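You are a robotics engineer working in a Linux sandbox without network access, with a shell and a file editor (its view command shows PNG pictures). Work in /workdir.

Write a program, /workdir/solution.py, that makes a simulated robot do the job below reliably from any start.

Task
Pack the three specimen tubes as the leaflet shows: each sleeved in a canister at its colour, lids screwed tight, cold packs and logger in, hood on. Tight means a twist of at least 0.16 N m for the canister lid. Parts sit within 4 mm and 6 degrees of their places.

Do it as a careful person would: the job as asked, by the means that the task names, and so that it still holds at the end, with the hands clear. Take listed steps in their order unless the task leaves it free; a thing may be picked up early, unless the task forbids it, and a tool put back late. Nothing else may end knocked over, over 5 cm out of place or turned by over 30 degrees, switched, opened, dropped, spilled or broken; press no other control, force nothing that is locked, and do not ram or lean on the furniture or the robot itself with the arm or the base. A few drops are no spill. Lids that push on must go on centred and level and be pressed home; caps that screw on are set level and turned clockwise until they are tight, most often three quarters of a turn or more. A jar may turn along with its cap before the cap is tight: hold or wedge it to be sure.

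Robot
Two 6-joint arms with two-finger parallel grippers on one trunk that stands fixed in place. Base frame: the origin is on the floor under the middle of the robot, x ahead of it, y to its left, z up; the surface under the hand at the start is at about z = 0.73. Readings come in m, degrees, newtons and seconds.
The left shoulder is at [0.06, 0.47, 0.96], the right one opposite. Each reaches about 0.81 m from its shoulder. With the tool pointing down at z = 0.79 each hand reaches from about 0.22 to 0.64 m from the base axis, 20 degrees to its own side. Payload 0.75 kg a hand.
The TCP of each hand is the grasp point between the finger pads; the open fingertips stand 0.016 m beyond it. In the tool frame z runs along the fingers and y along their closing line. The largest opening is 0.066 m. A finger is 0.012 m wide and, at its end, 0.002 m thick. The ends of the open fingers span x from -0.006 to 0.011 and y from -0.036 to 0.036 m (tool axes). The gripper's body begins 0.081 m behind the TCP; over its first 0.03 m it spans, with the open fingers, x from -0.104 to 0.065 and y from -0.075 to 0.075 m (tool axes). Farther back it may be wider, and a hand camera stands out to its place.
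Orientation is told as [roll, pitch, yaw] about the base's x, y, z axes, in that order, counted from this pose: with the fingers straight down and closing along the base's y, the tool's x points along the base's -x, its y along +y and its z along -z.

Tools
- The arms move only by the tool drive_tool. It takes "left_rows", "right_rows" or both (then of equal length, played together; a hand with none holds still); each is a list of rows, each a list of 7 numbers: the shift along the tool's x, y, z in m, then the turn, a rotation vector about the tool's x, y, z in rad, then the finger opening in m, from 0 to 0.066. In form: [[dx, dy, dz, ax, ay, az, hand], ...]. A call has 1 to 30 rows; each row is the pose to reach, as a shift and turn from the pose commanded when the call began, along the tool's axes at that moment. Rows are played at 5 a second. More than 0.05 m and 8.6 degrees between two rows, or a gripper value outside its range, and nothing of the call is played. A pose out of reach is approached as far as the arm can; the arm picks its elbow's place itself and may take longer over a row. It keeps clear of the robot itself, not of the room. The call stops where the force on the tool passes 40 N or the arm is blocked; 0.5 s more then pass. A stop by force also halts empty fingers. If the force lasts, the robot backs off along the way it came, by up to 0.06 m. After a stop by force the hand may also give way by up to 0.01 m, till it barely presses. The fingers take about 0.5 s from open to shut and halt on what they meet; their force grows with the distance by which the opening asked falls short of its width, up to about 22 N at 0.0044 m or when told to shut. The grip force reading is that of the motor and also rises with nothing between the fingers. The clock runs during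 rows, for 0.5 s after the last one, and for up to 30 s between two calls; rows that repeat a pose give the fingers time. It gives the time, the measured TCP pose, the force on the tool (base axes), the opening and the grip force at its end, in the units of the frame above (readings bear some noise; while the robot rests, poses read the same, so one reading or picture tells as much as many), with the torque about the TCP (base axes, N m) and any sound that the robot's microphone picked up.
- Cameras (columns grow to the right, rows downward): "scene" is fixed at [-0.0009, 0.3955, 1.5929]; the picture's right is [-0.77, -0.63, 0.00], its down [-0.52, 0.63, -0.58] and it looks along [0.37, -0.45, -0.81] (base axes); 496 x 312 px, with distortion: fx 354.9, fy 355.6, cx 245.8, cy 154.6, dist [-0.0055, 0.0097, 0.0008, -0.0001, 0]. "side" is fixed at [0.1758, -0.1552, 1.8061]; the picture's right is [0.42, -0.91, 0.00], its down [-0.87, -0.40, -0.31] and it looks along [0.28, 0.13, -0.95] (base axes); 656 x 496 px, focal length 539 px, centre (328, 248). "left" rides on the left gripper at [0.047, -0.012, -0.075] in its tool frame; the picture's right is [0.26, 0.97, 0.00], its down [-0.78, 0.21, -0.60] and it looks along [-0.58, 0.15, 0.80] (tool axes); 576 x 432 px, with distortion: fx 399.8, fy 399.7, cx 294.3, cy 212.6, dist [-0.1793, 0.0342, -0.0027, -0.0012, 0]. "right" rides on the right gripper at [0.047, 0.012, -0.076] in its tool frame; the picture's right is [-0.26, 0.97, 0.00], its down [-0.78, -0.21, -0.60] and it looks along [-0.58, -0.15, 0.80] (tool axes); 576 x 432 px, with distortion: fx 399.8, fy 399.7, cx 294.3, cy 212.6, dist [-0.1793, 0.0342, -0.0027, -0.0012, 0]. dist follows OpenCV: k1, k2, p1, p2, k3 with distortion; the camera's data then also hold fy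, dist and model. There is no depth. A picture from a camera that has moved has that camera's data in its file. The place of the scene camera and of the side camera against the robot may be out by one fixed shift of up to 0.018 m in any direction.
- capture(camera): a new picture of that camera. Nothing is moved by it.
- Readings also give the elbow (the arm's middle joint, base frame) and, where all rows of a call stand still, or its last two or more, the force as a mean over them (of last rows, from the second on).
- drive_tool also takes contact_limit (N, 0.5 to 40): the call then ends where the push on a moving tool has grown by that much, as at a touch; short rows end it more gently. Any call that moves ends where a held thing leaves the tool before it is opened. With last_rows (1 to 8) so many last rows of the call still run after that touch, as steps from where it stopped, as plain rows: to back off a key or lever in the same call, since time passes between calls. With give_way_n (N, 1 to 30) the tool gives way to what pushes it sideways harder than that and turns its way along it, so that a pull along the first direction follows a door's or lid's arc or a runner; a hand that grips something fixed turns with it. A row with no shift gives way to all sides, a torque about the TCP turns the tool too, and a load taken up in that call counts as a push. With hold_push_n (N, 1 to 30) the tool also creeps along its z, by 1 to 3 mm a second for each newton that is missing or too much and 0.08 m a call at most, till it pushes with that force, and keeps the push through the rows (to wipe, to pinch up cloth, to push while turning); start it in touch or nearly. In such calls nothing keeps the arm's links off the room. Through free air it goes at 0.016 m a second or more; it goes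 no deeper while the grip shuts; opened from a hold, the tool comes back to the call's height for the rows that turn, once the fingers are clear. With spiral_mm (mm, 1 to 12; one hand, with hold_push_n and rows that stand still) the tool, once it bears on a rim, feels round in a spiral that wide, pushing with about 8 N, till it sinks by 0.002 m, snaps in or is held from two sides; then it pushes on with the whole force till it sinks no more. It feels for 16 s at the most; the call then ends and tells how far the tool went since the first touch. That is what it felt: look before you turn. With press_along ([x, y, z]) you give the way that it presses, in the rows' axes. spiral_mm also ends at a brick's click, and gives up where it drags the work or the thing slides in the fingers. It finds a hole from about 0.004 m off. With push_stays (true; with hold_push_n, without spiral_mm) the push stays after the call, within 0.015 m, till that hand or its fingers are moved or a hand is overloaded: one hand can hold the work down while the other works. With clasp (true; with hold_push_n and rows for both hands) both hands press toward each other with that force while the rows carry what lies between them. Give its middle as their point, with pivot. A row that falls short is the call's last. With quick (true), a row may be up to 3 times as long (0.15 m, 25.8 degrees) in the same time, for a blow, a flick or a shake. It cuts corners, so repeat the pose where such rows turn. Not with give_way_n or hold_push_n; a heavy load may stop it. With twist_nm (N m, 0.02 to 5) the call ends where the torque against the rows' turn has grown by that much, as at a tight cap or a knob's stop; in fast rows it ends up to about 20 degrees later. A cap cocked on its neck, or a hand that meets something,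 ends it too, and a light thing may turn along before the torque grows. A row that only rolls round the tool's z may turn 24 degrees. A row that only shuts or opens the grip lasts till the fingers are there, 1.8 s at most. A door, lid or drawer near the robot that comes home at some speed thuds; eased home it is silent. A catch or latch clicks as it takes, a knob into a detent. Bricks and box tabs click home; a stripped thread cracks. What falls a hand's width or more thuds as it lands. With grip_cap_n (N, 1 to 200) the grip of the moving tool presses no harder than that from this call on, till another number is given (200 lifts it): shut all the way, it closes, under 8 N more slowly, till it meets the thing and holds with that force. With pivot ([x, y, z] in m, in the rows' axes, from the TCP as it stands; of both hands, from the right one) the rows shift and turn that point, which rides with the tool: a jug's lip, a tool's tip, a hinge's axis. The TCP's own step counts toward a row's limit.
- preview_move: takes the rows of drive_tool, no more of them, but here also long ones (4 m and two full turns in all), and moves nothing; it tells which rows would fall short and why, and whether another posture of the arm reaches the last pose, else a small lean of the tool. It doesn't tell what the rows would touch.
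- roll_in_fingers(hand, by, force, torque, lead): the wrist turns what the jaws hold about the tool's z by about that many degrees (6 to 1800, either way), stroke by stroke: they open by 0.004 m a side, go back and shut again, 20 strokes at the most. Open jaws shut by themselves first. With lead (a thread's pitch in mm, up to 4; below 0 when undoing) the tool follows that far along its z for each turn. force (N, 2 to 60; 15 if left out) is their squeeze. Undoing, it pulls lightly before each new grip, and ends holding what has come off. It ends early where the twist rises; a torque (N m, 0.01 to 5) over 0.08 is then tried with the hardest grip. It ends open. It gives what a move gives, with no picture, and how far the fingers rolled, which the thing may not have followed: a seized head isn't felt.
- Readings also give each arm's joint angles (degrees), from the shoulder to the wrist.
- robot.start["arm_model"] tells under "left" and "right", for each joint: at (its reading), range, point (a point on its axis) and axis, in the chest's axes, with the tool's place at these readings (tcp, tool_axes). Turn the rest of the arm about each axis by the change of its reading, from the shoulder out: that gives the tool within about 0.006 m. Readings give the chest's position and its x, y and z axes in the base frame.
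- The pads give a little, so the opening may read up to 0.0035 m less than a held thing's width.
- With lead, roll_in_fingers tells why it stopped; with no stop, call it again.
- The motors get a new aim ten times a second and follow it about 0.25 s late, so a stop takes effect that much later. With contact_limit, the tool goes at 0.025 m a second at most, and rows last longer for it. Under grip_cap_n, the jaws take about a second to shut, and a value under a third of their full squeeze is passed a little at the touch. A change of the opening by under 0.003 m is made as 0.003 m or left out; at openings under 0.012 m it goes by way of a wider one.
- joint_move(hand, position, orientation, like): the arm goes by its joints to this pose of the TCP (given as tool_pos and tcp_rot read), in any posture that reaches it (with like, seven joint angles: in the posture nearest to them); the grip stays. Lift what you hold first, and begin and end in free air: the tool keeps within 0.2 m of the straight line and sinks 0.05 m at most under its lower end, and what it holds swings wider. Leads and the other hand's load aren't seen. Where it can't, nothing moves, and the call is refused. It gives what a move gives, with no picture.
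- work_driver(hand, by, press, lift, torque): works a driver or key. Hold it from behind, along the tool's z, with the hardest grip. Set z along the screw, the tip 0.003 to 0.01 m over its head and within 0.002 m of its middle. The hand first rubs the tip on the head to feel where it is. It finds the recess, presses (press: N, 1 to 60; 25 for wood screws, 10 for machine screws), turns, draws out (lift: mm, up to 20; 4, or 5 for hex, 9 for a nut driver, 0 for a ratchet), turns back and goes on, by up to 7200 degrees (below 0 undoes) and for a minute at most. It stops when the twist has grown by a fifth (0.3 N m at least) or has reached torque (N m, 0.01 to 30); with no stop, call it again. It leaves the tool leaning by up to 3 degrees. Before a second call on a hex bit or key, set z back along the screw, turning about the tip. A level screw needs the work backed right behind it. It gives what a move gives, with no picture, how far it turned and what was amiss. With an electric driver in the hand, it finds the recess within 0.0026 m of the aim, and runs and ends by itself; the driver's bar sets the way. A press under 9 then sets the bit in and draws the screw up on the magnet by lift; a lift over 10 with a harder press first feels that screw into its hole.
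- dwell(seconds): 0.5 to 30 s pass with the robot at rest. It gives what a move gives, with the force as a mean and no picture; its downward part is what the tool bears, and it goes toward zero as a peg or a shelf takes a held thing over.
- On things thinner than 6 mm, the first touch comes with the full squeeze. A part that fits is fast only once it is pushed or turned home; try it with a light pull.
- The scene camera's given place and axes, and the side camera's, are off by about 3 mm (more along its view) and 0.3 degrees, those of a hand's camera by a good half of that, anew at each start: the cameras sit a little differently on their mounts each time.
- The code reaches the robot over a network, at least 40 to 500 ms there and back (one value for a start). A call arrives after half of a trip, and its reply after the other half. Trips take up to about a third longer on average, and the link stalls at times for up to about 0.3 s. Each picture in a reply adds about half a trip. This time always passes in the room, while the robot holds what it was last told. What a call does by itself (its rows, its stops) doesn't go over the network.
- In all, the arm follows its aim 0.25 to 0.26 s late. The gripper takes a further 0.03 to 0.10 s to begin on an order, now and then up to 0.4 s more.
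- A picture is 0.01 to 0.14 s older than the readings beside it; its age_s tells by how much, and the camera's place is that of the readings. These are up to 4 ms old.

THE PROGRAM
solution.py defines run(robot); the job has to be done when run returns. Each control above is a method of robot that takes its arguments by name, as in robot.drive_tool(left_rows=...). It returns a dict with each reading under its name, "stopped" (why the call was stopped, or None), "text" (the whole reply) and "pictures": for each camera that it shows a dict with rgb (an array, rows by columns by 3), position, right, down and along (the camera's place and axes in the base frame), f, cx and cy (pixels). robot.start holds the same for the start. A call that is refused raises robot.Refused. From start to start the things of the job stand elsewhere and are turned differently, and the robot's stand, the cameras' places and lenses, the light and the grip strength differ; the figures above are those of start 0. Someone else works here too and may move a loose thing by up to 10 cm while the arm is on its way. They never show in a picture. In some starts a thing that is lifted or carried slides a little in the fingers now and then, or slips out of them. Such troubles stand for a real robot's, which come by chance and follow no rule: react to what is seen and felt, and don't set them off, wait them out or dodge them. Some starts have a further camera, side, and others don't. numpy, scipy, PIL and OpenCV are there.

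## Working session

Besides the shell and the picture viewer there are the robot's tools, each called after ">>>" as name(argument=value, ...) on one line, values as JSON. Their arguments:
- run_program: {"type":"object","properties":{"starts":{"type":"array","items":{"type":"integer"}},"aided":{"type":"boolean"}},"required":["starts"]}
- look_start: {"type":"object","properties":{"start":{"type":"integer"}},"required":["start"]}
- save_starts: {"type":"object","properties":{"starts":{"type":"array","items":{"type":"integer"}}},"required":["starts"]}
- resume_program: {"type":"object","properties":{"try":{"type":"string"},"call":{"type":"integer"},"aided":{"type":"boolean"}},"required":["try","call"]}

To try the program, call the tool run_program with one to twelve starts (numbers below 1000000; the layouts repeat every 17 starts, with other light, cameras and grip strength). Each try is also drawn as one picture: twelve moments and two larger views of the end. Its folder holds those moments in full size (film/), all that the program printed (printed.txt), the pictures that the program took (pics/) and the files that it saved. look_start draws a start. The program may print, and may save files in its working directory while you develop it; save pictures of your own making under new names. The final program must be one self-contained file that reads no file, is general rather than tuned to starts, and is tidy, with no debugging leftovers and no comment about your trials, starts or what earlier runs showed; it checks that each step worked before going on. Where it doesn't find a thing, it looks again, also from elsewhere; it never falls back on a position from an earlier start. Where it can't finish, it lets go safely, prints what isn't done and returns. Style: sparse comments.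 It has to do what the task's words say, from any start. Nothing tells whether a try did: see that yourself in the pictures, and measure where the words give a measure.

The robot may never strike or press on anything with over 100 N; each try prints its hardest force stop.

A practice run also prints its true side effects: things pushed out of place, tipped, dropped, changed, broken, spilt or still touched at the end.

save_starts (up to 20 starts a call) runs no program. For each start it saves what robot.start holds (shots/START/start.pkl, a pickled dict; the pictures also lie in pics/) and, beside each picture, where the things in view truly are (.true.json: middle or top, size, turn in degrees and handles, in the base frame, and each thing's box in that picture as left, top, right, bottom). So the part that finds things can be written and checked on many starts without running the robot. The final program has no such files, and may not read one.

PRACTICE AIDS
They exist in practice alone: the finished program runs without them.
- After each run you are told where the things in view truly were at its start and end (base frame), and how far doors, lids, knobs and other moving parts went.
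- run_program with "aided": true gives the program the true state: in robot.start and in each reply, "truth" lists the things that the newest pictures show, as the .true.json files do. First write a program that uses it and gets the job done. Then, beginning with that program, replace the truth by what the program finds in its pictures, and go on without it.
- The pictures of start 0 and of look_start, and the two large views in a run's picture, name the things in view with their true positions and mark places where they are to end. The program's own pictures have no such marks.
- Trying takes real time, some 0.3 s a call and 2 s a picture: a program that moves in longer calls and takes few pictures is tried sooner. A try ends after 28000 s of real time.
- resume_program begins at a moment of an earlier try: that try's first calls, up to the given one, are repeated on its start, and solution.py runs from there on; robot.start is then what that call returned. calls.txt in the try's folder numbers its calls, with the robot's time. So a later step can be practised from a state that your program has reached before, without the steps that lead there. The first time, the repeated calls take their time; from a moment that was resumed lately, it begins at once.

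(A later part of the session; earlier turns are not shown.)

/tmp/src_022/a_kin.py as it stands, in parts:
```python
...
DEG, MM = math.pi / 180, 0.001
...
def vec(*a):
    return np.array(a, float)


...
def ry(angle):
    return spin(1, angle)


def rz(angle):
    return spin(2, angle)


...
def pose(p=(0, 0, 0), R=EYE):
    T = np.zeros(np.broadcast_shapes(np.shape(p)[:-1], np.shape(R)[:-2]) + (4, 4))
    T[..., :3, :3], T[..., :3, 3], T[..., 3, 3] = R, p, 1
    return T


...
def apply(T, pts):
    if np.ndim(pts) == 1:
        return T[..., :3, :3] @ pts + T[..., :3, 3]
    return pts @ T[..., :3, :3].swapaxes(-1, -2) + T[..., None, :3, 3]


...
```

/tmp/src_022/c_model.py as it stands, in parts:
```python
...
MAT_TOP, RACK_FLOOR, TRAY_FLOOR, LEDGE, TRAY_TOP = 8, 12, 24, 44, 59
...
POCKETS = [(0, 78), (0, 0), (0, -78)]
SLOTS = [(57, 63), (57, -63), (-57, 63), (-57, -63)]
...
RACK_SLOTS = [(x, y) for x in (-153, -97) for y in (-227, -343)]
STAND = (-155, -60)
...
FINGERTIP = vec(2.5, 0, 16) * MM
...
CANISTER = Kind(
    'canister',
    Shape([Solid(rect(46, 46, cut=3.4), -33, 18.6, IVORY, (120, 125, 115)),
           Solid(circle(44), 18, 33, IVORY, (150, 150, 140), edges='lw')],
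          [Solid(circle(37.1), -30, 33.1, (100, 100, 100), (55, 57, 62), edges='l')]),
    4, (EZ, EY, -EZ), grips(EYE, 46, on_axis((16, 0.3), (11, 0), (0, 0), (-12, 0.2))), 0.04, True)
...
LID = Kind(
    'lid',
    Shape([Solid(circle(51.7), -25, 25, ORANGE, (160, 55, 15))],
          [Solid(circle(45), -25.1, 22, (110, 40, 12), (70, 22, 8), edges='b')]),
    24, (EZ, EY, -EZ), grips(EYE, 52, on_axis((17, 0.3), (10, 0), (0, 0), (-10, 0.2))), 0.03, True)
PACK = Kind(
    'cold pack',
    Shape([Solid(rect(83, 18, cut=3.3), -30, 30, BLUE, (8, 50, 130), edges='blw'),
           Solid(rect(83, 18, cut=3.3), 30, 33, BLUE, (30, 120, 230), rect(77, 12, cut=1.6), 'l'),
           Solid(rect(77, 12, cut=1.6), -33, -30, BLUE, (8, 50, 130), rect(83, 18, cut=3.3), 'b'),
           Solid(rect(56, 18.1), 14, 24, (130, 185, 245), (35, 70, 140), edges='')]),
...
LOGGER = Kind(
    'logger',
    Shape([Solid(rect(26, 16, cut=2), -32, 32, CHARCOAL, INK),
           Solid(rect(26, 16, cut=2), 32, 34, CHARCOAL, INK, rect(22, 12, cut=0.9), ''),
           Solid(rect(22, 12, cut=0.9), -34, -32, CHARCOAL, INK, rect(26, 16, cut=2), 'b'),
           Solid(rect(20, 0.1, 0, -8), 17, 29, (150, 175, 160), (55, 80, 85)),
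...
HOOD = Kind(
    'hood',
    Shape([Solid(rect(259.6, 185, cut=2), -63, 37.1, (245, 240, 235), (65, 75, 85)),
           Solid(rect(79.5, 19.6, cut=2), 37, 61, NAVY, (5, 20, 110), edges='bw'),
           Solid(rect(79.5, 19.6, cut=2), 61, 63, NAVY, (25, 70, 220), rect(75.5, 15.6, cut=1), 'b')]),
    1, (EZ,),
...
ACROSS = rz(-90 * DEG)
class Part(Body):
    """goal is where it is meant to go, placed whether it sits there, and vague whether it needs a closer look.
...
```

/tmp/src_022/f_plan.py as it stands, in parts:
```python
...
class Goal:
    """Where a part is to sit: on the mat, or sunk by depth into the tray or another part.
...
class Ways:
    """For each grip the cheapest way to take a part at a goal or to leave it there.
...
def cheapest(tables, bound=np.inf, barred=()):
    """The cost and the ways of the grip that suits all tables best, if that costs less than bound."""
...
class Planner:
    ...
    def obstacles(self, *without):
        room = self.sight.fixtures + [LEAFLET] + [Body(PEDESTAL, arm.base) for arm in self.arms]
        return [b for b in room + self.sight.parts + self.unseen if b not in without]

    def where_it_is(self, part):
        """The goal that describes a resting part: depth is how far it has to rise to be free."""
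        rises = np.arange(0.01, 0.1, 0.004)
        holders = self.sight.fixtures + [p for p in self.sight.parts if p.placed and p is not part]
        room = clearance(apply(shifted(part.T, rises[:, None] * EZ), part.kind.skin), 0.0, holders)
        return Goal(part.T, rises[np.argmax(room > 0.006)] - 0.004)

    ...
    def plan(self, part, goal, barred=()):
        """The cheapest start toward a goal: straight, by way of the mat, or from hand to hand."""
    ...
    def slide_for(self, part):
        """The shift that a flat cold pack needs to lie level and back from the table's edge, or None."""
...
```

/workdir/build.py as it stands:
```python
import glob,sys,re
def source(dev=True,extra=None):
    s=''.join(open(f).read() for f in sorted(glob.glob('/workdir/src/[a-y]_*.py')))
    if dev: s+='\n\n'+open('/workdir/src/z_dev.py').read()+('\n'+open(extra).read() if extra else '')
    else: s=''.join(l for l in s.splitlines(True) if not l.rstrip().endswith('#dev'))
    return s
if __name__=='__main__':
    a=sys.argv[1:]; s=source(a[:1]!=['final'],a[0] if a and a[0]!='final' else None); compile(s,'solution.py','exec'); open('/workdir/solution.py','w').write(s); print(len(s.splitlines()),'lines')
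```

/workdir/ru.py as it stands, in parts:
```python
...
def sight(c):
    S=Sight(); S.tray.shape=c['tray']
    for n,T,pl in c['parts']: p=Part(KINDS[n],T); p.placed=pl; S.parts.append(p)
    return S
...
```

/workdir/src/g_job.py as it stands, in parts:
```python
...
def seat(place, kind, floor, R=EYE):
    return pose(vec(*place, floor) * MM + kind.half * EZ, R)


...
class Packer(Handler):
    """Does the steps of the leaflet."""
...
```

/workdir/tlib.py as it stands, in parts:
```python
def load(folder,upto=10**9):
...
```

```bash
cd /workdir; cat > sl.py <<'EOF'
import sys,types,numpy as np,pickle,time,glob
sys.path.insert(0,'/workdir')
import build
M=types.ModuleType('M'); sys.modules['M']=M; exec(build.source(True),M.__dict__)
from M import *
def setup(folder):
    class R:
        start=pickle.load(open(folder+'/log.pkl','rb'))[0]
        Refused=Exception
    p=Packer(R()); p.planner.unseen=[]
    for place in POCKETS:
        for kind,z in ((CANISTER,24),(LID,76.5)):
            q=Part(kind,seat(place,kind,z)); q.placed=True; p.sight.parts.append(q)
    p.sight.parts.append(Part(HOOD,pose(vec(40,-295,71)*MM,rz(90*DEG))))
    p.sight.parts.append(Part(LOGGER,seat(STAND,LOGGER,12,ACROSS)))
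    return p
def where(plan,pack):
    if not plan.take: return 'none'
    w=plan.meet or plan.leave
    tip=apply(w.grip,FINGERTIP)/MM
    return '%5.1f %s %s tip(%3.0f %3.0f)'%(plan.cost,'meet' if plan.meet else 'goal',w.arm.name[0],tip[0],tip[2])
if __name__=='__main__':
  for n in sys.argv[1:]:
    p=setup('runs/022_start'+n)
    print('start',n,'left base',(p.left.base[:3,3]/MM).round())
    for place in SLOTS:
        goal=Goal(seat(place,PACK,TRAY_FLOOR,ACROSS),0.035,0.024,p.sight.tray,lean=True)
        s='  %s'%(place,)
        t=time.time()
        for arm in p.arms:
            s+=' %s %.1f'%(arm.name[0],cheapest([Ways(arm,PACK,goal,p.planner.obstacles(),0.0)],30)[0])
        s+=' (%.1fs)'%(time.time()-t)
        for T in ([pose(vec(-228,-410,9)*MM,ry(90*DEG)@rz(-90*DEG))] if place[1]>0 else [])+[seat(RACK_SLOTS[2],PACK,12,ACROSS)]:
            part=Part(PACK,T); p.sight.parts.append(part)
            s+=' | '+where(p.planner.plan(part,goal),part); p.sight.parts.remove(part)
        print(s,flush=True)
EOF
export OMP_NUM_THREADS=1; (python sl.py 69 68 64 > /tmp/sl1.txt &  python sl.py 66 73 75 > /tmp/sl2.txt; wait); cat /tmp/sl1.txt /tmp/sl2.txt
```

```text
start 69 left base [-428.  586.  230.]
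  (57, 63) l 3.1 r 3.0 (16.1s) | none |   5.2 goal r tip(-11  13)
  (57, -63) l inf r 2.4 (18.3s) |   3.4 goal r tip( 14  12)
  (-57, 63) l 2.0 r 2.4 (22.1s) | none |   3.4 goal r tip(-28  12)
  (-57, -63) l 8.3 r 2.2 (19.7s) |   3.1 goal r tip( 14  18)
start 68 left base [-400.  534.  230.]
  (57, 63) l 2.0 r 2.9 (20.9s) | none |   6.1 goal r tip(-13  18)
  (57, -63) l inf r 2.4 (19.0s) |   3.6 goal r tip( 14  12)
  (-57, 63) l 2.0 r 2.4 (23.9s) | none |   3.3 goal r tip(-28  12)
  (-57, -63) l 3.4 r 2.2 (29.1s) |   3.1 goal r tip( 14  18)
start 64 left base [-448.  542.  230.]
  (57, 63) l 2.1 r 8.5 (12.2s) |   7.2 meet l tip(-23  20) |   6.6 meet l tip(-24  20)
  (57, -63) l inf r 2.9 (20.6s) |   4.7 goal r tip(-14  18)
  (-57, 63) l 2.0 r 2.4 (20.9s) |   6.8 meet l tip(-24  12) |   3.5 goal r tip(-14  18)
  (-57, -63) l 7.6 r 2.2 (22.3s) |   3.1 goal r tip( 14  18)
start 66 left base [-488.  502.  230.]
  (57, 63) l 6.6 r inf (0.5s) |  11.2 meet l tip( 32  21) |  10.9 meet l tip(-32  21)
  (57, -63) l inf r 3.2 (3.7s) |   7.0 goal r tip(-33  20)
  (-57, 63) l 2.0 r 2.9 (22.2s) |   6.6 meet l tip(-24  12) |   5.8 goal r tip(-13  18)
  (-57, -63) l 7.3 r 2.4 (26.2s) |   3.6 goal r tip( 28  18)
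start 73 left base [-431.  518.  230.]
  (57, 63) l 2.0 r 14.1 (13.2s) |   6.9 meet l tip(-24  12) |   6.3 meet l tip( 18  18)
  (57, -63) l inf r 2.9 (19.6s) |   5.0 goal r tip(-27  18)
  (-57, 63) l 2.0 r 2.4 (22.4s) |   6.8 meet l tip(-24  12) |   3.5 goal r tip(-14  18)
  (-57, -63) l 4.0 r 2.2 (30.1s) |   3.1 goal r tip( 14  18)
start 75 left base [-436.  434.  230.]
  (57, 63) l 1.9 r inf (7.8s) |   6.9 meet l tip(-24  12) |   5.7 goal l tip(-27  17)
  (57, -63) l 10.6 r 2.9 (13.9s) |   7.0 goal r tip(-33  20)
  (-57, 63) l 1.9 r 4.2 (21.7s) |   6.9 meet l tip(-24  12) |   6.2 goal l tip(-27  17)
  (-57, -63) l 2.4 r 2.7 (28.8s) |   4.2 goal r tip( 29  18)
```

```bash
cd /workdir; grep -h "^plan cold\|^straddle\|^shove" runs/022_start69/notes.txt | head -4;  grep -h "^plan cold\|^straddle\|^shove" runs/019_start52/notes.txt | head -4; grep -h "^plan cold\|^straddle\|^shove" runs/019_start35/notes.txt | head -4; cat > /tmp/t4.py <<'EOF'
from sl import *
p=setup('runs/022_start69')
for x,y,yaw in ((-238,-417,-92),(-228,-410,-90),(-228,-417,-92),(-233,-410,-90)):
    part=Part(PACK,pose(vec(x,y,9)*MM,rz((yaw+90)*DEG)@ry(90*DEG)@rz(-90*DEG))); p.sight.parts.append(part)
    start=p.planner.where_it_is(part)
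    w=Ways(p.right,PACK,start,p.planner.obstacles(part),0.0)
    print(x,y,'depth',start.depth,'floor',np.sort(w.floor)[:4].round(1),'slide',p.planner.slide_for(part)); print('   ',cheapest([w],30)[0])
    if x==-238:
      for place in ((-57,63),(57,63)):
        goal=Goal(seat(place,PACK,TRAY_FLOOR,ACROSS),0.035,0.024,p.sight.tray,lean=True)
        print('   ',place,where(p.planner.plan(part,goal),part))
    p.sight.parts.remove(part)
EOF
OMP_NUM_THREADS=1 PYTHONPATH=. python /tmp/t4.py
```

```text
plan cold pack 12.0  meet
straddle [2.7]
plan cold pack 11.0 held meet
plan cold pack 11.0 held meet
plan cold pack 11.7  meet
straddle [2.7]
plan cold pack 10.9 held meet
plan cold pack 6.5 held meet
plan cold pack 12.0  meet
straddle [2.7]
plan cold pack 11.0 held meet
plan cold pack 6.1 held goalTraceback (most recent call last):
  File "/tmp/t4.py", line 1, in <module>
    from sl import *
  File "/workdir/sl.py", line 4, in <module>
    M=types.ModuleType('M'); sys.modules['M']=M; exec(build.source(True),M.__dict__)
                                                 ~~~~^^^^^^^^^^^^^^^^^^^^^^^^^^^^^^^
  File "<string>", line 10, in <module>
ModuleNotFoundError: No module named 'cv2'
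```

```bash
cd /workdir && ls && grep -n "SLOTS" src/*.py && cat /tmp/t4.py
```

```text
G.json
__pycache__
a.txt
b.txt
build.py
cal1.pkl
cal1.py
cal2.py
cal3.py
cal4.py
cal5.py
case9.pkl
cs.py
dev.py
dry.py
ed.py
ev.py
fake.py
fe.py
fz.py
geo0.py
gl.py
gl2.py
gl3.py
gl4.py
gl5.py
gl6.py
gl_018_start37.pkl
gl_018_start38.pkl
h.py
hd.py
hd2.py
hd3.py
hot.py
kin.pkl
lg.py
mkx.py
mont.py
mv.py
n.sh
n2.sh
o.png
old_a_kin.py
old_b_shape.py
pics
probe.py
pv.py
q.py
q10.py
q11.py
q12.py
q13.py
q2.py
q3.py
q4.py
q5.py
q6.py
q7.py
q8.py
q9.py
rg.py
rn.py
rp.py
ru.py
ru2.py
ru3.py
ru4.py
ru5.py
runs
s28.pkl
shots
sl.py
snap.py
solution.py
src
start0
sv.pkl
sv.py
sv2.py
sv3.py
t.py
t2.py
t3.py
tlib.py
tr.py
up.py
v
wg.py
wh.py
x1.py
x10.py
x2.py
x3.py
x4.py
x5.py
x6.py
x7.py
x8.py
x9.py
xr.py
z2.py
src/c_model.py:9:SLOTS = [(57, 63), (57, -63), (-57, 63), (-57, -63)]
src/c_model.py:12:RACK_SLOTS = [(x, y) for x in (-153, -97) for y in (-227, -343)]
src/c_model.py:20:    for lx, ly, (x, y) in ([(47.1, 47.1, p) for p in POCKETS] + [(19.5, 84.4, p) for p in SLOTS]
src/c_model.py:170:HOMES = {PACK: RACK_SLOTS, LOGGER: [STAND], **{kind: TUBE_HOLES for kind in TUBES.values()}}
src/e_see.py:182:                                              for p in (POCKETS + SLOTS + [LOGGER_SLOT] if z > 0.02 else
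src/e_see.py:183:                                                        TUBE_HOLES + RACK_SLOTS + [STAND]))]
src/g_job.py:697:        for place in sorted(SLOTS, key=lambda p: (-p[1], -p[0])):
from sl import *
p=setup('runs/022_start69')
for x,y,yaw in ((-238,-417,-92),(-228,-410,-90),(-228,-417,-92),(-233,-410,-90)):
    part=Part(PACK,pose(vec(x,y,9)*MM,rz((yaw+90)*DEG)@ry(90*DEG)@rz(-90*DEG))); p.sight.parts.append(part)
    start=p.planner.where_it_is(part)
    w=Ways(p.right,PACK,start,p.planner.obstacles(part),0.0)
    print(x,y,'depth',start.depth,'floor',np.sort(w.floor)[:4].round(1),'slide',p.planner.slide_for(part)); print('   ',cheapest([w],30)[0])
    if x==-238:
      for place in ((-57,63),(57,63)):
        goal=Goal(seat(place,PACK,TRAY_FLOOR,ACROSS),0.035,0.024,p.sight.tray,lean=True)
        print('   ',place,where(p.planner.plan(part,goal),part))
    p.sight.parts.remove(part)
```

```bash
cd /workdir && wc -l src/*.py && cat src/g_job.py
```

```text
   194 src/a_kin.py
   309 src/b_shape.py
   187 src/c_model.py
   255 src/d_arm.py
   574 src/e_see.py
   509 src/f_plan.py
   740 src/g_job.py
    63 src/z_dev.py
  2831 total


# ---------------------------------------------------------------- looking about and moving

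SIDES = (np.array([[-0.22, 0.15], [0.12, 0.49]]), np.array([[-0.25, -0.53], [0.08, -0.05]]))
NEEDED = {LID: 3, CANISTER: 3, SLEEVE: 3, **{kind: 1 for kind in TUBES.values()}, HOOD: 1, PACK: 4, LOGGER: 1}


def from_direction(direction, distance):
    """A taste for views along a direction and from a distance."""
    return lambda views, far, q: 6 * between(views, unit(direction)) ** 2 + ((far - distance) / 0.1) ** 2


def check(stopped):
    if stopped:
        raise Setback(stopped)


class Scout:
    """Moves the arms through free air and finds the parts."""

    def __init__(self, robot):
        world, score = find_bench(Picture(robot.start['pictures']['scene']))
        note('bench', show(world), round(score, 2))  #dev
        self.arms = self.left, self.right = [Arm(robot, name, world) for name in ('left', 'right')]
        self.left.other, self.right.other = self.right, self.left
        self.sight = Sight()
        self.planner = Planner(self.sight, self.arms)
        self.missing, self.misgrips, self.jams = [], 0, 0

    def move(self, arm, goal, margin=0.02):
        """Goes to joint angles through free air; the other arm makes way, or leaves a margin free round the goal."""
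        if np.isnan(goal).any():
            raise Setback(f'out of the {arm.name} arm\'s reach')
        for to_park in (arm.other, arm, arm.other, None):
            if self.travel(arm, goal, margin):
                return
            if to_park and self.travel(to_park, to_park.home) and to_park is not arm:
                margin = min(margin, 0.02)
        raise Setback(f'no free way for the {arm.name} arm')

    def travel(self, arm, goal, margin=0.02):
        """Goes to joint angles if the way is free."""
        if norm(goal - arm.q) > (0.03 if goal is arm.home else 0):
            arm.regain_track()
            rows = self.planner.route(arm, goal, margin)
            if rows is None:
                return False
            note('move', arm.name, len(rows), goal / DEG)  #dev
            check(arm.play(rows, free=True))
        return True

    def park(self, arm):
        self.move(arm, arm.home)

    def view(self, arm, target, taste):
        q = next(self.planner.vantages(arm, target, taste), None)
        if q is None:
            raise Setback(f'no view for the {arm.name} hand')
        if not arm.part:
            arm.opening = FULL_OPEN
        self.move(arm, q)
        return self.sight.look(arm)

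    def calibrate(self, arm):
        """Looks at the tray with the wrist in several postures."""
        pics = []
        for q4, q5, q6 in ((0, 80, 50), (35, 70, 10), (-25, 60, 100), (0, 100, -10), (20, 90, 80), (-30, 80, 30)):
            wrist = vec(q4 * -arm.side, q5, q6 * -arm.side) * DEG

            def taste(views, far, q):
                return (2 * between(views, -EZ) ** 2 + ((far - 0.28) / 0.1) ** 2
                        + 2 * norm((q[..., 3:] - wrist) * (1, 1.5, 0.8)) ** 2)

            pics.append(self.view(arm, vec(-0.02, 0.03 * arm.side, 0.05), taste))
            note('calibrate', arm.name, pics[-1].sure, round(pics[-1].support, 2), arm.q / DEG)  #dev
            if sum(pic.sure for pic in pics) == 4:
                return [pic for pic in pics if pic.sure]
        raise Setback(f'the {arm.name} camera does not find the tray')

    def scan(self, box, slant=vec(0, 0, 0), arm=None):
        """Pictures from above that between them show all of an area."""
        cells = grid(*(np.linspace(a, b, int((b - a) / 0.03) + 2) for a, b in box.T), [0.04])
        around = cells[:, None] + grid((-0.025, 0.025), (-0.025, 0.025), [0])
        near = norm(cells[:, None] - cells) < 0.1
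        need, pics = np.ones(len(cells)), []
        while len(pics) < 7 and (near @ need).max() > (2.5 if pics else 0):
            k = (near @ need * need).argmax()
            target = np.average(cells, 0, near[k] * need)
            hand = arm or (self.left if target[1] > 0 else self.right)
            pic = self.view(hand, target, from_direction(slant - EZ, 0.35))
            eye = pic.T[:3, 3]
            hidden = trace(pic.screens, eye, unit(around.reshape(-1, 3) - eye))[2].reshape(-1, 4) >= 0
            need[(pic.within(pic.project(around)) & ~hidden).all(1)] = 0
            need[near[k]] *= 0.7
            pics.append(pic)
        return pics

    def lack(self, kind):
        return NEEDED[kind] - sum(part.kind is kind for part in self.sight.parts)

    def hunt(self, kinds, pics, box=ZONE, tumbled=True):
        """Adds and returns lacking parts: first those in their racks, then standing, lying and tumbled ones."""
        sight, found = self.sight, []
        stages = [lambda kind: sight.hunt_at_home(kind, self.lack(kind), pics),
                  lambda kind: sight.hunt(kind, self.lack(kind), pics, kind.ups[:1], box),
                  lambda kind: sight.hunt(kind, self.lack(kind), pics, kind.ups[1:], box),
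                  lambda kind: sight.hunt_tumbled(kind, pics, box) if tumbled and kind is not HOOD else []]
        for stage, kind in itertools.product(stages, kinds):
            for part in stage(kind) if self.lack(kind) else ():
                note('found', kind.name, show(part.T), round(part.merit, 2))  #dev
                sight.turn_about(part, pics)
                found.append(part)
        return found

    def survey(self):
        """Calibrates both arms and finds what there is; returns the colours of the pockets."""
        self.park(self.left)
        of_tray, pics = [], []
        for arm, side in ((self.right, SIDES[1]), (self.left, SIDES[0])):
            of_tray += self.calibrate(arm)
            pics += self.scan(side, arm=arm)
            self.park(arm)
        labels = self.sight.read_labels(of_tray)
        self.hunt(NEEDED, pics, tumbled=False)
        self.search()
        self.planner.unseen = []
        return labels

    def search(self):
        """Looks for lacking parts all over the bench, from several directions."""
        halves = np.clip(ZONE, (-1, -0.02), (1, 1)), np.clip(ZONE, (-1, -1), (1, 0.02))
        for slant, half in itertools.product((vec(0, 0, 0), vec(0.3, 0, 0), vec(-0.1, 0.3, 0)), halves):
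            lacking = [kind for kind in NEEDED if self.lack(kind)]
            if lacking:
                note('search', [kind.name for kind in lacking], half.ravel())  #dev
                self.hunt(lacking, self.scan(half, slant), half + [[-0.03], [0.03]], tumbled=slant.any())

    def lose(self, part):
        note('lose', part.kind.name, show(part.T))  #dev
        self.sight.parts.remove(part)
        self.missing.append(part)

    def lose_near(self, arm):
        """Has the loose parts that an arm may have pushed looked for again."""
        spheres = arm.spheres(arm.q, arm.width)
        for part in [p for p in self.sight.parts if not p.placed and not p.holder]:
            if clearance(*spheres, [part]) < 0.03:
                self.lose(part)

    def views_of(self, target, slant=vec(0, 0.35, 0), distance=0.25):
        """Close pictures of a place from two directions."""
        arm = self.left if target[1] > 0 else self.right
        return [self.view(arm, target, from_direction(vec(0.15, 0, -1) + way, distance)) for way in (-slant, slant)]

    def inspect(self, part):
        """Makes sure of how a part lies from close by; one on its side is seen from its ends or from its sides."""
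        kind, pics = part.kind, []
        for _ in range(2):
            axis = part.T[:3, 2]
            slant = axis * (1, 1, 0) if kind.round else 0.7 * np.cross(axis, EZ)
            pics += self.views_of(part.at, slant) if abs(axis[2]) < 0.7 else self.views_of(part.at)
            self.sight.parts.remove(part)
            part = self.sight.reconsider(part, pics)
            note('inspect', kind.name, part and (show(part.T), round(part.merit, 2)))  #dev
            if not part:
                return
            self.sight.turn_about(part, pics)
            if np.all(part.odds[1:] < -0.5) and abs(axis @ part.T[:3, 2]) > 0.8:
                break
        part.vague = False

    def find_again(self):
        """Looks for the lost parts: below where they were last, round about, and then everywhere."""
        while self.missing:
            lost = max(self.missing, key=lambda part: part.kind is HOOD)
            box = np.clip(lost.at[:2] + [[-0.12], [0.12]], *ZONE)
            extra = 0.12 if lost.kind is HOOD else 0.0
            self.planner.unseen = [Body(slab(*(box.T + (-extra, extra)) / MM, 0, 135 if extra else 100, SLATE))]
            try:
                if self.lack(lost.kind):
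                    below = np.r_[lost.at[:2], min(lost.at[2], ground(lost.at) + 0.03)]
                    pics = self.views_of(below, distance=0.25 + extra)
                    found = self.sight.hunt_below(lost, pics)
                    if self.lack(lost.kind) >= sum(part.kind is lost.kind for part in self.missing):
                        found += self.hunt([lost.kind], pics + self.scan(box), box + [[-0.03], [0.03]])
                    if not found and len(self.missing) == 1:
                        self.search()
            finally:
                self.planner.unseen = []
            self.missing.remove(lost)


# ---------------------------------------------------------------- handling the parts

SQUEEZE = {SLEEVE: 10}
ELBOW_ROOM = 0.09
SLIPS = ((0, 7), (10, 0), (-10, 0), (0, 14), (20, 4), (-20, 4), (0, 21), (33, 4), (-33, 4))
SEATED = covariance((1, 1, 3), 1.5)
NUDGED = covariance((0.8, 0.8, 0.2), (0.15, 0.15, 0.4))
SLEEVE_SEAT, TUBE_SEAT, LID_SET, LID_TIGHT = 28, 34, 81.8, 76.5
THREAD_TURN, TWIST, LID_OPENING = 720 * DEG, 0.25, 0.062


def held_doubt(tool, part):
    """How a part may sit in the fingers: it slides along the pads and pivots between them."""
    R = tool[:3, :3]
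    J = np.hstack([np.vstack([R, 0 * R]), twists(R.T, tool[:3, 3], part.at)])
    return J @ covariance((2.5, 1.2, 2.5), (1.2, 4, 1.5)) @ J.T


def held_fit(sight, part, pics, tool, beliefs, wide):
    """Fits a held part from where it is believed to be, and from where it may have slid, swung or been wedged to."""
    starts = beliefs + [shifted(turned(beliefs[-1], tool[:3, 3], rot(tool[:3, 1] * pivot * DEG)), -slide * MM * EZ)
                        for pivot, slide in SLIPS]
    starts += [nudged(beliefs[0], np.r_[-0.006 * tool[:3, 2], tool[:3, 0] * roll * DEG]) for roll in (12, -12) if wide]
    return sight.best_fit(part, pics, starts, held_doubt(tool, part), 0.04 if len(pics) > 1 else 0.15)


def seat(place, kind, floor, R=EYE):
    return pose(vec(*place, floor) * MM + kind.half * EZ, R)


class Handler(Scout):
    """Picks parts up, passes them on and puts them in."""

    def grasp(self, arm, part, way):
        """Shuts the fingers and checks that the part is between them."""
        arm.set_fingers(0, SQUEEZE.get(part.kind, 200))
        note('grasp', part.kind.name, round(arm.width / MM, 1))  #dev
        if not -0.005 < arm.width - way.width < 0.003:
            arm.set_fingers(way.opening)
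            return False
        tool = arm.tool()
        part.T = shifted(part.T, tool[:3, 1] * (tool[:3, 1] @ (tool[:3, 3] - part.at)))
        arm.take(part)
        return True

    def measure(self, arm, pics):
        """Finds from pictures how the part sits in the hand; returns how far its foot was from where it was thought."""
        part, tool = arm.part, arm.tool()
        before = part.T
        beliefs = [before] if arm.hold is arm.first_hold else [before, tool @ arm.first_hold]
        merit = held_fit(self.sight, part, pics, tool, beliefs, arm.width > WIDE)
        note('measure', part.kind.name, len(pics), round(merit, 2), part.seen, mmdeg(gap(part.T, before)), show(part.T))  #dev
        if merit < (0.2 if len(pics) > 1 else 0.45):
            part.T = before
        flipped = merit > 0.35 and self.sight.turn_about(part, pics)
        arm.take(part)
        if flipped:
            arm.first_hold = arm.hold
            raise Setback(f'the {part.kind.name} is the other way round')
        if merit < (0.28 if len(pics) > 1 else 0.19) and part.seen > 60 and part.kind is not HOOD and self.misgrips < 2:
            self.misgrips += 1
            self.set_down(arm)
            raise Setback(f'the {part.kind.name} did not sit in the fingers as it should')
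        return norm(apply(part.T - before, -part.kind.half * EZ))

    def straddle(self, arm, part, T):
        """Comes down round a part as wide as the fingers open: one goes first and pushes it clear of the other.

        The one that is nearer to the table's edge leads if it can.
        """
        found = []
        for outward in (T[:3, 1], -T[:3, 1]):
            tip = apply(T, FINGERTIP) + FULL_OPEN / 2 * outward
            rolled = shifted(turned(T, tip, rot(unit(np.cross(EZ, outward)) * 8.5 * DEG)), 0.001 * EZ)
            poses = [shifted(rolled, d) for d in (0.004 * outward + 0.016 * EZ, 0.004 * outward, -0.0015 * outward)]
            poses += [shifted(T, d) for d in (-0.004 * outward, -0.004 * (outward + EZ))]
            path = arm.trail(poses, 0.005)
            if arm.reaches(path):
                room = clearance(*arm.spheres(arm.solve(np.array(poses[:3])), FULL_OPEN),
                                 [p for p in self.sight.parts if p is not part] + RACKS, 0.006).min()
                found.append((over((0.006 - room) / 0.002) + np.clip(tip[0] / MM - TABLE_FRONT, 0, 100) / 20, path))
        note('straddle', [round(float(f[0]), 1) for f in found])  #dev
        if not found:
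            raise Setback(f'no room for the {arm.name} hand at the {part.kind.name}')
        check(arm.play(min(found, key=lambda f: f[0])[1]))
        return arm.miss(T, FINGERTIP)[2] > -0.002

    def pick(self, part, way):
        arm, planned = way.arm, part.T
        arm.opening = way.opening
        back = self.planner.way_back(arm, way.T @ way.grip, way.opening, part)
        self.move(arm, arm.solve(back), ELBOW_ROOM)
        pic = self.sight.look(arm)
        merit = self.sight.merit(part, [pic], SHIFTED)
        note('pick', part.kind.name, arm.name, round(merit, 2), part.seen, mmdeg(gap(part.T, planned)), show(part.T), 'tilt', round(between((way.T @ way.grip)[:3, 2], -EZ) / DEG))  #dev
        if merit < 0.25:
            part.T = planned
        if part.seen > 20 and (merit < 0.25 or self.sight.has_slid(part, pic)):
            self.lose(part)
            raise Setback(f'the {part.kind.name} is no longer where it was')
        for other in self.sight.gone(pic):
            self.lose(other)
        if self.missing:
            raise Setback('something has been moved')
        T = part.T @ inv(planned) @ way.T @ way.grip
        if way.width < WIDE:
            check(arm.glide(T, 0.01, free=True))
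< truncated lines 310-433 >
...def let_go(self, arm, opening):
        part = arm.part
        arm.set_fingers(opening)
        arm.give_up()
        check(arm.glide(self.planner.way_back(arm, arm.tool(), opening, part, shy=True)))

    def locate(self, part, pics, highest):
        """Finds a part that was left at its goal, or up to some height above it."""
        left, seated = part.T, part.goal.seated(part)
        starts = [shifted(seated, height * EZ) for height in np.arange(0, highest + 0.012, 0.007)] + [left]
        merit = self.sight.best_fit(part, pics, starts, SEATED)
        note('left', part.kind.name, round(merit, 2), part.seen, mmdeg(gap(part.T, seated)))  #dev
        if merit < 0.4 or not part.goal.holds(part):
            merit = self.sight.best_fit(part, pics + self.views_of(part.at), starts, SEATED)
            note('left again', part.kind.name, round(merit, 2), part.seen, mmdeg(gap(part.T, seated)))  #dev
        if merit < 0.27:
            part.T = left
            self.lose(part)
            raise Setback(f'the {part.kind.name} is not where it was left')

    def press(self, part):
        """Pushes a part that stands proud of its seat down with the shut fingertips."""
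        top, travel = apply(part.T, part.kind.half * np.sign(part.T[2, 2]) * EZ), part.goal.offset(part)[1]
        arm, arm.opening, (above, down) = self.planner.poke(part, [top + 0.03 * EZ, top - travel * EZ])
        self.move(arm, arm.solve(above), ELBOW_ROOM)
        arm.glide(shifted(down, -0.005 * EZ), 0.006)
        note('press', part.kind.name, round(travel / MM), arm.miss(down, FINGERTIP) / MM, arm.force)  #dev
        check(arm.glide(above))
        self.locate(part, self.views_of(part.at), travel)

    def shove(self, part, shift):
        """Slides a lying part with a fingertip."""
        way = unit(shift)
        face = part.at - np.abs(way @ part.T[:3, :3]) @ part.shape.hi * way + 0.002 * EZ
        face[2] = max(face[2], ground(face - 0.006 * way) + 0.005)
        points = [face - 0.022 * way + 0.03 * EZ, face - 0.022 * way, face + shift - 0.006 * way]
        arm, arm.opening, (above, start, _) = self.planner.poke(part, points, (0, 1, -1))
        fingers = apply(shifted(start, np.arange(30)[:, None] * MM * way), finger_points(arm.opening))
        end = shifted(start, shift + np.argmax(clearance(fingers, 0.0, [part]) < 0.5 * MM) * MM * way)
        note('shove', shift / MM, arm.name, arm.opening, show(start), mmdeg(gap(end, start)))  #dev
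        self.move(arm, arm.solve(above), ELBOW_ROOM)
        self.lose(part)
        off = shifted(end, -0.006 * way)
        check(arm.play(arm.trail([start, end, off, shifted(off, 0.035 * EZ)], 0.006)))

    def rake(self, part, way):
        """Sets the shut fingertips behind or on the far edge of a cold pack, and draws it along a way."""
        try:
            arm, arm.opening, (above, low, end) = self.planner.poke(part, self.planner.furrow(part, way, -0.01))
        except Setback:
            points = self.planner.furrow(part, way, 0.006)
            arm, arm.opening, (above, low, end) = self.planner.poke(part, points, touching=2)
        self.move(arm, arm.solve(above), ELBOW_ROOM)
        self.lose(part)
        check(arm.settle(above, FINGERTIP))
        for height in np.arange(max(above[2, 3] - low[2, 3] - 0.02, 0), -0.0099, -0.01).clip(0):
            down = shifted(low, height * EZ)
            check(arm.glide(down, 0.005))
            note('rake down', show(down), arm.miss(down, FINGERTIP) / MM, arm.force)  #dev
            if arm.miss(down, FINGERTIP)[2] < -0.006:
                break
        self.lose_near(arm)
        end = shifted(end, height * EZ)
        check(arm.glide(end, 0.005))
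        note('raked', show(end), arm.miss(end, FINGERTIP) / MM, arm.force)  #dev
        off = shifted(end, -0.004 * way)
        check(arm.play(arm.trail([off, shifted(off, (above[2, 3] - off[2, 3]) * EZ)], 0.008)))

    def recover(self, bumped):
        """After a setback: notes what has left the fingers or may have been hit, and lifts the hands clear."""
        for arm in self.arms:
            part = arm.part
            if part and not self.still_holds(arm):
                arm.give_up()
                self.lose(part)
            elif arm.adrift and bumped and not part:
                self.lose_near(arm)
            if arm.adrift:
                T = self.planner.raised(arm, arm.q, 0.05)
                if T is not None:
                    arm.glide(T)

    def persist(self, action, *args, tries=8):
        """Repeats an action until it gives a result; gives up after so many setbacks."""
        for _ in range(4 * tries):
            try:
                self.find_again()
                result = action(*args)
                if result:
                    return result
            except TROUBLES as setback:
                note('SETBACK', setback, '' if isinstance(setback, Setback) else 'CRASH ' + __import__('traceback').format_exc())  #dev
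                tries -= 1
                self.recover(bumped=any(word in str(setback) for word in ('force', 'blocked', 'course')))
                if not tries:
                    raise
        raise Setback('no progress')

    def bring(self, kind, goal, rank=lambda part: abs(part.at[1]), tries=15):
        """Takes a loose part of a kind to a goal, and returns it once it sits there."""
        barred, pressed, shoved, chosen = [], [], [], []

        def order(part):
            return not part.holder, norm((part.at - goal.T[:3, 3])[:2]) > 0.06, part not in chosen, rank(part)

        def advance():
            loose = sorted((p for p in self.sight.parts if p.kind is kind and not p.placed), key=order)
            if not loose:
                self.search()
                raise Setback(f'no {kind.name} is to be seen')
            part = loose[0]
            if not part.holder:
                for vague in (p for p in loose if p.vague):
                    return self.inspect(vague)
                beside, above, _ = goal.offset(part)
                if goal.holds(part):
                    part.goal, part.placed = goal, True
                    return part
                if beside < 0.008 and 0 < above < goal.snug - 0.004 and not kind.stands and len(pressed) < 2:
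                    part.goal = goal
                    pressed.append(part)
                    return self.press(part)
                shift = self.planner.slide_for(part)
                if shift is not None and len(shoved) <= len(barred) + 1:
                    shoved.append(part)
                    return self.shove(part, shift)
            for part in loose[:1] if part.holder else loose:
                plan = self.planner.plan(part, goal, barred)
                if plan.take:
                    chosen[:] = [part]
                    return self.carry_out(part, plan, barred)
            self.loosen(loose)
            raise Setback(f'no {kind.name} can be brought')

        self.planner.slack, self.misgrips, self.jams = 0.0, 0, 0
        return self.persist(advance, tries=tries)

    def loosen(self, parts):
        """When no part can be brought: allows tighter grips, has the parts looked at anew, and then shifts one."""
        self.planner.slack += 0.0015
        level = round(self.planner.slack / 0.0015)
        part = parts[level % len(parts)]
        if level == 1:
            for each in parts:
                each.vague = not each.holder
        elif parts[0].holder:
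            self.set_down(parts[0].holder)
        elif part.kind is PACK and part.T[2, 2] < -0.9:
            # Standing on its head, it is taken as if upright; its letters turn it about in the hand.
            part.T = part.T @ FLIPS[1]
        elif part.kind is PACK and abs(part.T[2, 1]) > 0.3:
            self.rake(part, self.planner.escape_for(part))

    def carry_out(self, part, plan, barred):
        """Does the next stage of a plan; a grip that fails is added to barred."""
        note('plan', part.kind.name, round(plan.cost, 1), 'held' * bool(part.holder), 'meet' if plan.meet else 'goal' if plan.leave.goal.inside else 'spot')  #dev
        try:
            if not part.holder:
                self.pick(part, plan.take)
            elif plan.meet:
                self.hand_over(part, plan.meet)
            else:
                self.put(part, plan.leave)
        except Setback:
            barred.append(plan.take)
            raise

    def set_down(self, arm):
        """Lowers what a hand holds onto the freest place that it reaches, whichever way up it is, and lets go."""
        part = arm.part
        T = self.planner.lay_down(arm)
        self.move(arm, arm.solve(shifted(T, 0.03 * EZ)), ELBOW_ROOM)
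        arm.glide(T, 0.006)
        self.let_go(arm, min(arm.width + 0.014, FULL_OPEN))
        self.lose(part)


# ---------------------------------------------------------------- the job

class Packer(Handler):
    """Does the steps of the leaflet."""

    def __init__(self, robot):
        super().__init__(robot)
        self.labels, self.canisters, self.sleeves = [], [], []

    def twist(self, arm, path, limit):
        """Plays a stroke in short calls; returns why it ended early, or None."""
        for rows in np.array_split(path, len(path) // 8 + 1):
            stopped = arm.play(rows, slight=0.5 * DEG, twist_nm=limit)
            if stopped or abs(arm.moment[2]) > limit + 0.1:
                return stopped or 'the torque is high'
        return None

    def turn(self, lid, angle):
        """Turns a lid clockwise by an angle, or back if that is negative; returns the turn and if it met resistance."""
        arm, tools = self.planner.stroke(lid)
        tools = tools[:int(abs(angle) / STROKE_STEP) + 2][::1 if angle > 0 else -1]
        arm.opening = LID_OPENING
        self.park(arm.other)
        self.move(arm, arm.solve(shifted(tools[0], STROKE_LIFT * EZ)))
        planned = lid.at
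        self.sight.follow(lid, [self.sight.look(arm)], SEATED)
        tools = shifted(tools, (lid.at - planned) * (1, 1, 0))
        forth, back = arm.solve(shifted(tools[1:], -0.004 * np.sign(angle) * EZ)), arm.solve(tools[-2::-1])
        if np.isnan(forth + back).any():
            raise Setback('the lid is out of reach')
        check(arm.settle(tools[0]))
        done, stopped = 0.0, None
        while not stopped and done < abs(angle):
            if done:
                check(arm.play(back))
            arm.set_fingers(0)
            start = arm.tool()
            gripped = abs(arm.width - 0.051) < 0.005
            stopped = self.twist(arm, forth, TWIST if angle > 0 else 2 * TWIST) if gripped else 'missed the lid'
            done += max(abs(gap(arm.tool(), start)[5]), DEG)
            note('stroke', arm.name, 'tilt', round(between(start[:3, 2], -EZ) / DEG), round(done / DEG), round(arm.width / MM, 1), mmdeg(gap(arm.tool(), start))[:3], arm.moment, (stopped or '')[:60])  #dev
            arm.set_fingers(LID_OPENING)
        check(arm.glide(shifted(arm.tool(), STROKE_LIFT * EZ)))
        self.sight.best_fit(lid, [self.sight.look(arm)], [shifted(lid.T, -k * MM * EZ) for k in (0, 3, 6)], SEATED, 0)
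        note('lid', show(lid.T))  #dev
        if stopped and 'torque' not in stopped:
            raise Setback(stopped)
        return done, bool(stopped)

    def close(self, canister):
        """Sets a lid on a canister and screws it down until it withstands the twist from a fresh grip."""
        goal = Goal(seat(canister.at[:2] / MM, LID, LID_SET), 0.042, 0.0, canister, snug=0.009)
        for _ in range(3):
            lid, total, firm = self.bring(LID, goal), 0.0, False
            while total < 1.6 * THREAD_TURN:
                angle = 30 * DEG if firm else max(THREAD_TURN - total, 0) + 90 * DEG
                done, firm = self.persist(self.turn, lid, angle, tries=3)
                total += done
                if firm and done < 25 * DEG:
                    if total > 0.85 * THREAD_TURN or lid.at[2] - LID.half < (LID_TIGHT + 1.5) * MM:
                        return
                    break
            self.persist(self.turn, lid, -min(total, THREAD_TURN) - 60 * DEG, tries=3)
            lid.placed = False
            self.persist(self.take_off, lid)
        raise Setback('the lid does not screw down')

    def take_off(self, lid):
        plan = self.planner.plan(lid, lid.goal)
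        if not plan.take:
            raise Setback('the lid cannot be taken off')
        self.pick(lid, plan.take)
        return True

    def find_parts(self):
        self.labels = self.persist(self.survey, tries=3)[::-1]

    def pack_canisters(self):
        for place in POCKETS[::-1]:
            goal = Goal(seat(place, CANISTER, TRAY_FLOOR), 0.035, 0.012, self.sight.tray)
            self.canisters.append(self.bring(CANISTER, goal))

    def pack_sleeves(self):
        for canister in self.canisters:
            goal = Goal(seat(canister.at[:2] / MM, SLEEVE, SLEEVE_SEAT), 0.063, 0.02, canister)
            self.sleeves.append(self.bring(SLEEVE, goal))

    def pack_tubes(self):
        for sleeve, colour in zip(self.sleeves, self.labels):
            self.bring(TUBES[colour], Goal(seat(sleeve.at[:2] / MM, TUBES[colour], TUBE_SEAT), 0.07, 0.02, sleeve))

    def close_canisters(self):
        for canister in self.canisters:
            self.close(canister)

    def pack_cold_packs(self):
        for place in sorted(SLOTS, key=lambda p: (-p[1], -p[0])):
            goal = Goal(seat(place, PACK, TRAY_FLOOR, ACROSS), 0.035, 0.024, self.sight.tray, lean=True)
            self.bring(PACK, goal, lambda part: abs(part.T[2, 2]) > 0.5)

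    def pack_logger(self):
        self.bring(LOGGER, Goal(seat(LOGGER_SLOT, LOGGER, TRAY_FLOOR, ACROSS), 0.035, 0.02, self.sight.tray))

    def put_hood_on(self):
        self.bring(HOOD, Goal(seat((0, 0), HOOD, LEDGE, ACROSS.T), 0.09, 0.0, self.sight.tray, snug=0.015))

    def withdraw(self, arm):
        if arm.part:
            self.set_down(arm)
        self.missing = []
        self.park(arm)
        return True


STEPS = {'finding the parts': Packer.find_parts,
         'canisters in the pockets': Packer.pack_canisters,
         'sleeves in the canisters': Packer.pack_sleeves,
         'tubes in the sleeves': Packer.pack_tubes,
         'lids screwed tight': Packer.close_canisters,
         'cold packs in': Packer.pack_cold_packs,
         'logger in': Packer.pack_logger,
         'hood on': Packer.put_hood_on}


def run(robot):
    packer, to_do = Packer(robot), list(STEPS)
    try:
        while to_do:
            note('STEP', to_do[0])  #dev
            STEPS[to_do[0]](packer)
            to_do.pop(0)
        print('Packed: all steps are done.')
    except TROUBLES as setback:
        print(f'Stopped ({setback}). Not done: {", ".join(to_do)}.')
    packer.missing = []
    for arm in packer.arms:
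        try:
            packer.persist(packer.withdraw, arm, tries=2)
        except TROUBLES as setback:
            print(f'The {arm.name} arm stays where it is: {setback}.')
```

```bash
cd /workdir && export OMP_NUM_THREADS=1 && sed -i '1i import sys; sys.path.insert(0,"/workdir")' /tmp/t4.py && time python /tmp/t4.py; cat sl.py
```

```text
-238 -417 depth 0.006 floor [0.6 0.7 1.  1.1] slide [ 0.01 -0.    0.  ]
    inf
    (-57, 63) none
    (57, 63) none
-228 -410 depth 0.01 floor [0.6 0.7 0.9 1. ] slide None
    inf
-228 -417 depth 0.01 floor [0.6 0.7 0.9 1. ] slide None
    inf
-233 -410 depth 0.006 floor [0.6 0.7 1.  1.1] slide None
    inf
import sys,types,numpy as np,pickle,time,glob
sys.path.insert(0,'/workdir')
import build
M=types.ModuleType('M'); sys.modules['M']=M; exec(build.source(True),M.__dict__)
from M import *
def setup(folder):
    class R:
        start=pickle.load(open(folder+'/log.pkl','rb'))[0]
        Refused=Exception
    p=Packer(R()); p.planner.unseen=[]
    for place in POCKETS:
        for kind,z in ((CANISTER,24),(LID,76.5)):
            q=Part(kind,seat(place,kind,z)); q.placed=True; p.sight.parts.append(q)
    p.sight.parts.append(Part(HOOD,pose(vec(40,-295,71)*MM,rz(90*DEG))))
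    p.sight.parts.append(Part(LOGGER,seat(STAND,LOGGER,12,ACROSS)))
    return p
def where(plan,pack):
    if not plan.take: return 'none'
    w=plan.meet or plan.leave
    tip=apply(w.grip,FINGERTIP)/MM
    return '%5.1f %s %s tip(%3.0f %3.0f)'%(plan.cost,'meet' if plan.meet else 'goal',w.arm.name[0],tip[0],tip[2])
if __name__=='__main__':
  for n in sys.argv[1:]:
    p=setup('runs/022_start'+n)
    print('start',n,'left base',(p.left.base[:3,3]/MM).round())
    for place in SLOTS:
        goal=Goal(seat(place,PACK,TRAY_FLOOR,ACROSS),0.035,0.024,p.sight.tray,lean=True)
        s='  %s'%(place,)
        t=time.time()
        for arm in p.arms:
            s+=' %s %.1f'%(arm.name[0],cheapest([Ways(arm,PACK,goal,p.planner.obstacles(),0.0)],30)[0])
        s+=' (%.1fs)'%(time.time()-t)
        for T in ([pose(vec(-228,-410,9)*MM,ry(90*DEG)@rz(-90*DEG))] if place[1]>0 else [])+[seat(RACK_SLOTS[2],PACK,12,ACROSS)]:
            part=Part(PACK,T); p.sight.parts.append(part)
            s+=' | '+where(p.planner.plan(part,goal),part); p.sight.parts.remove(part)
        print(s,flush=True)
real	0m1.765s
user	0m1.551s
sys	0m0.121s
```

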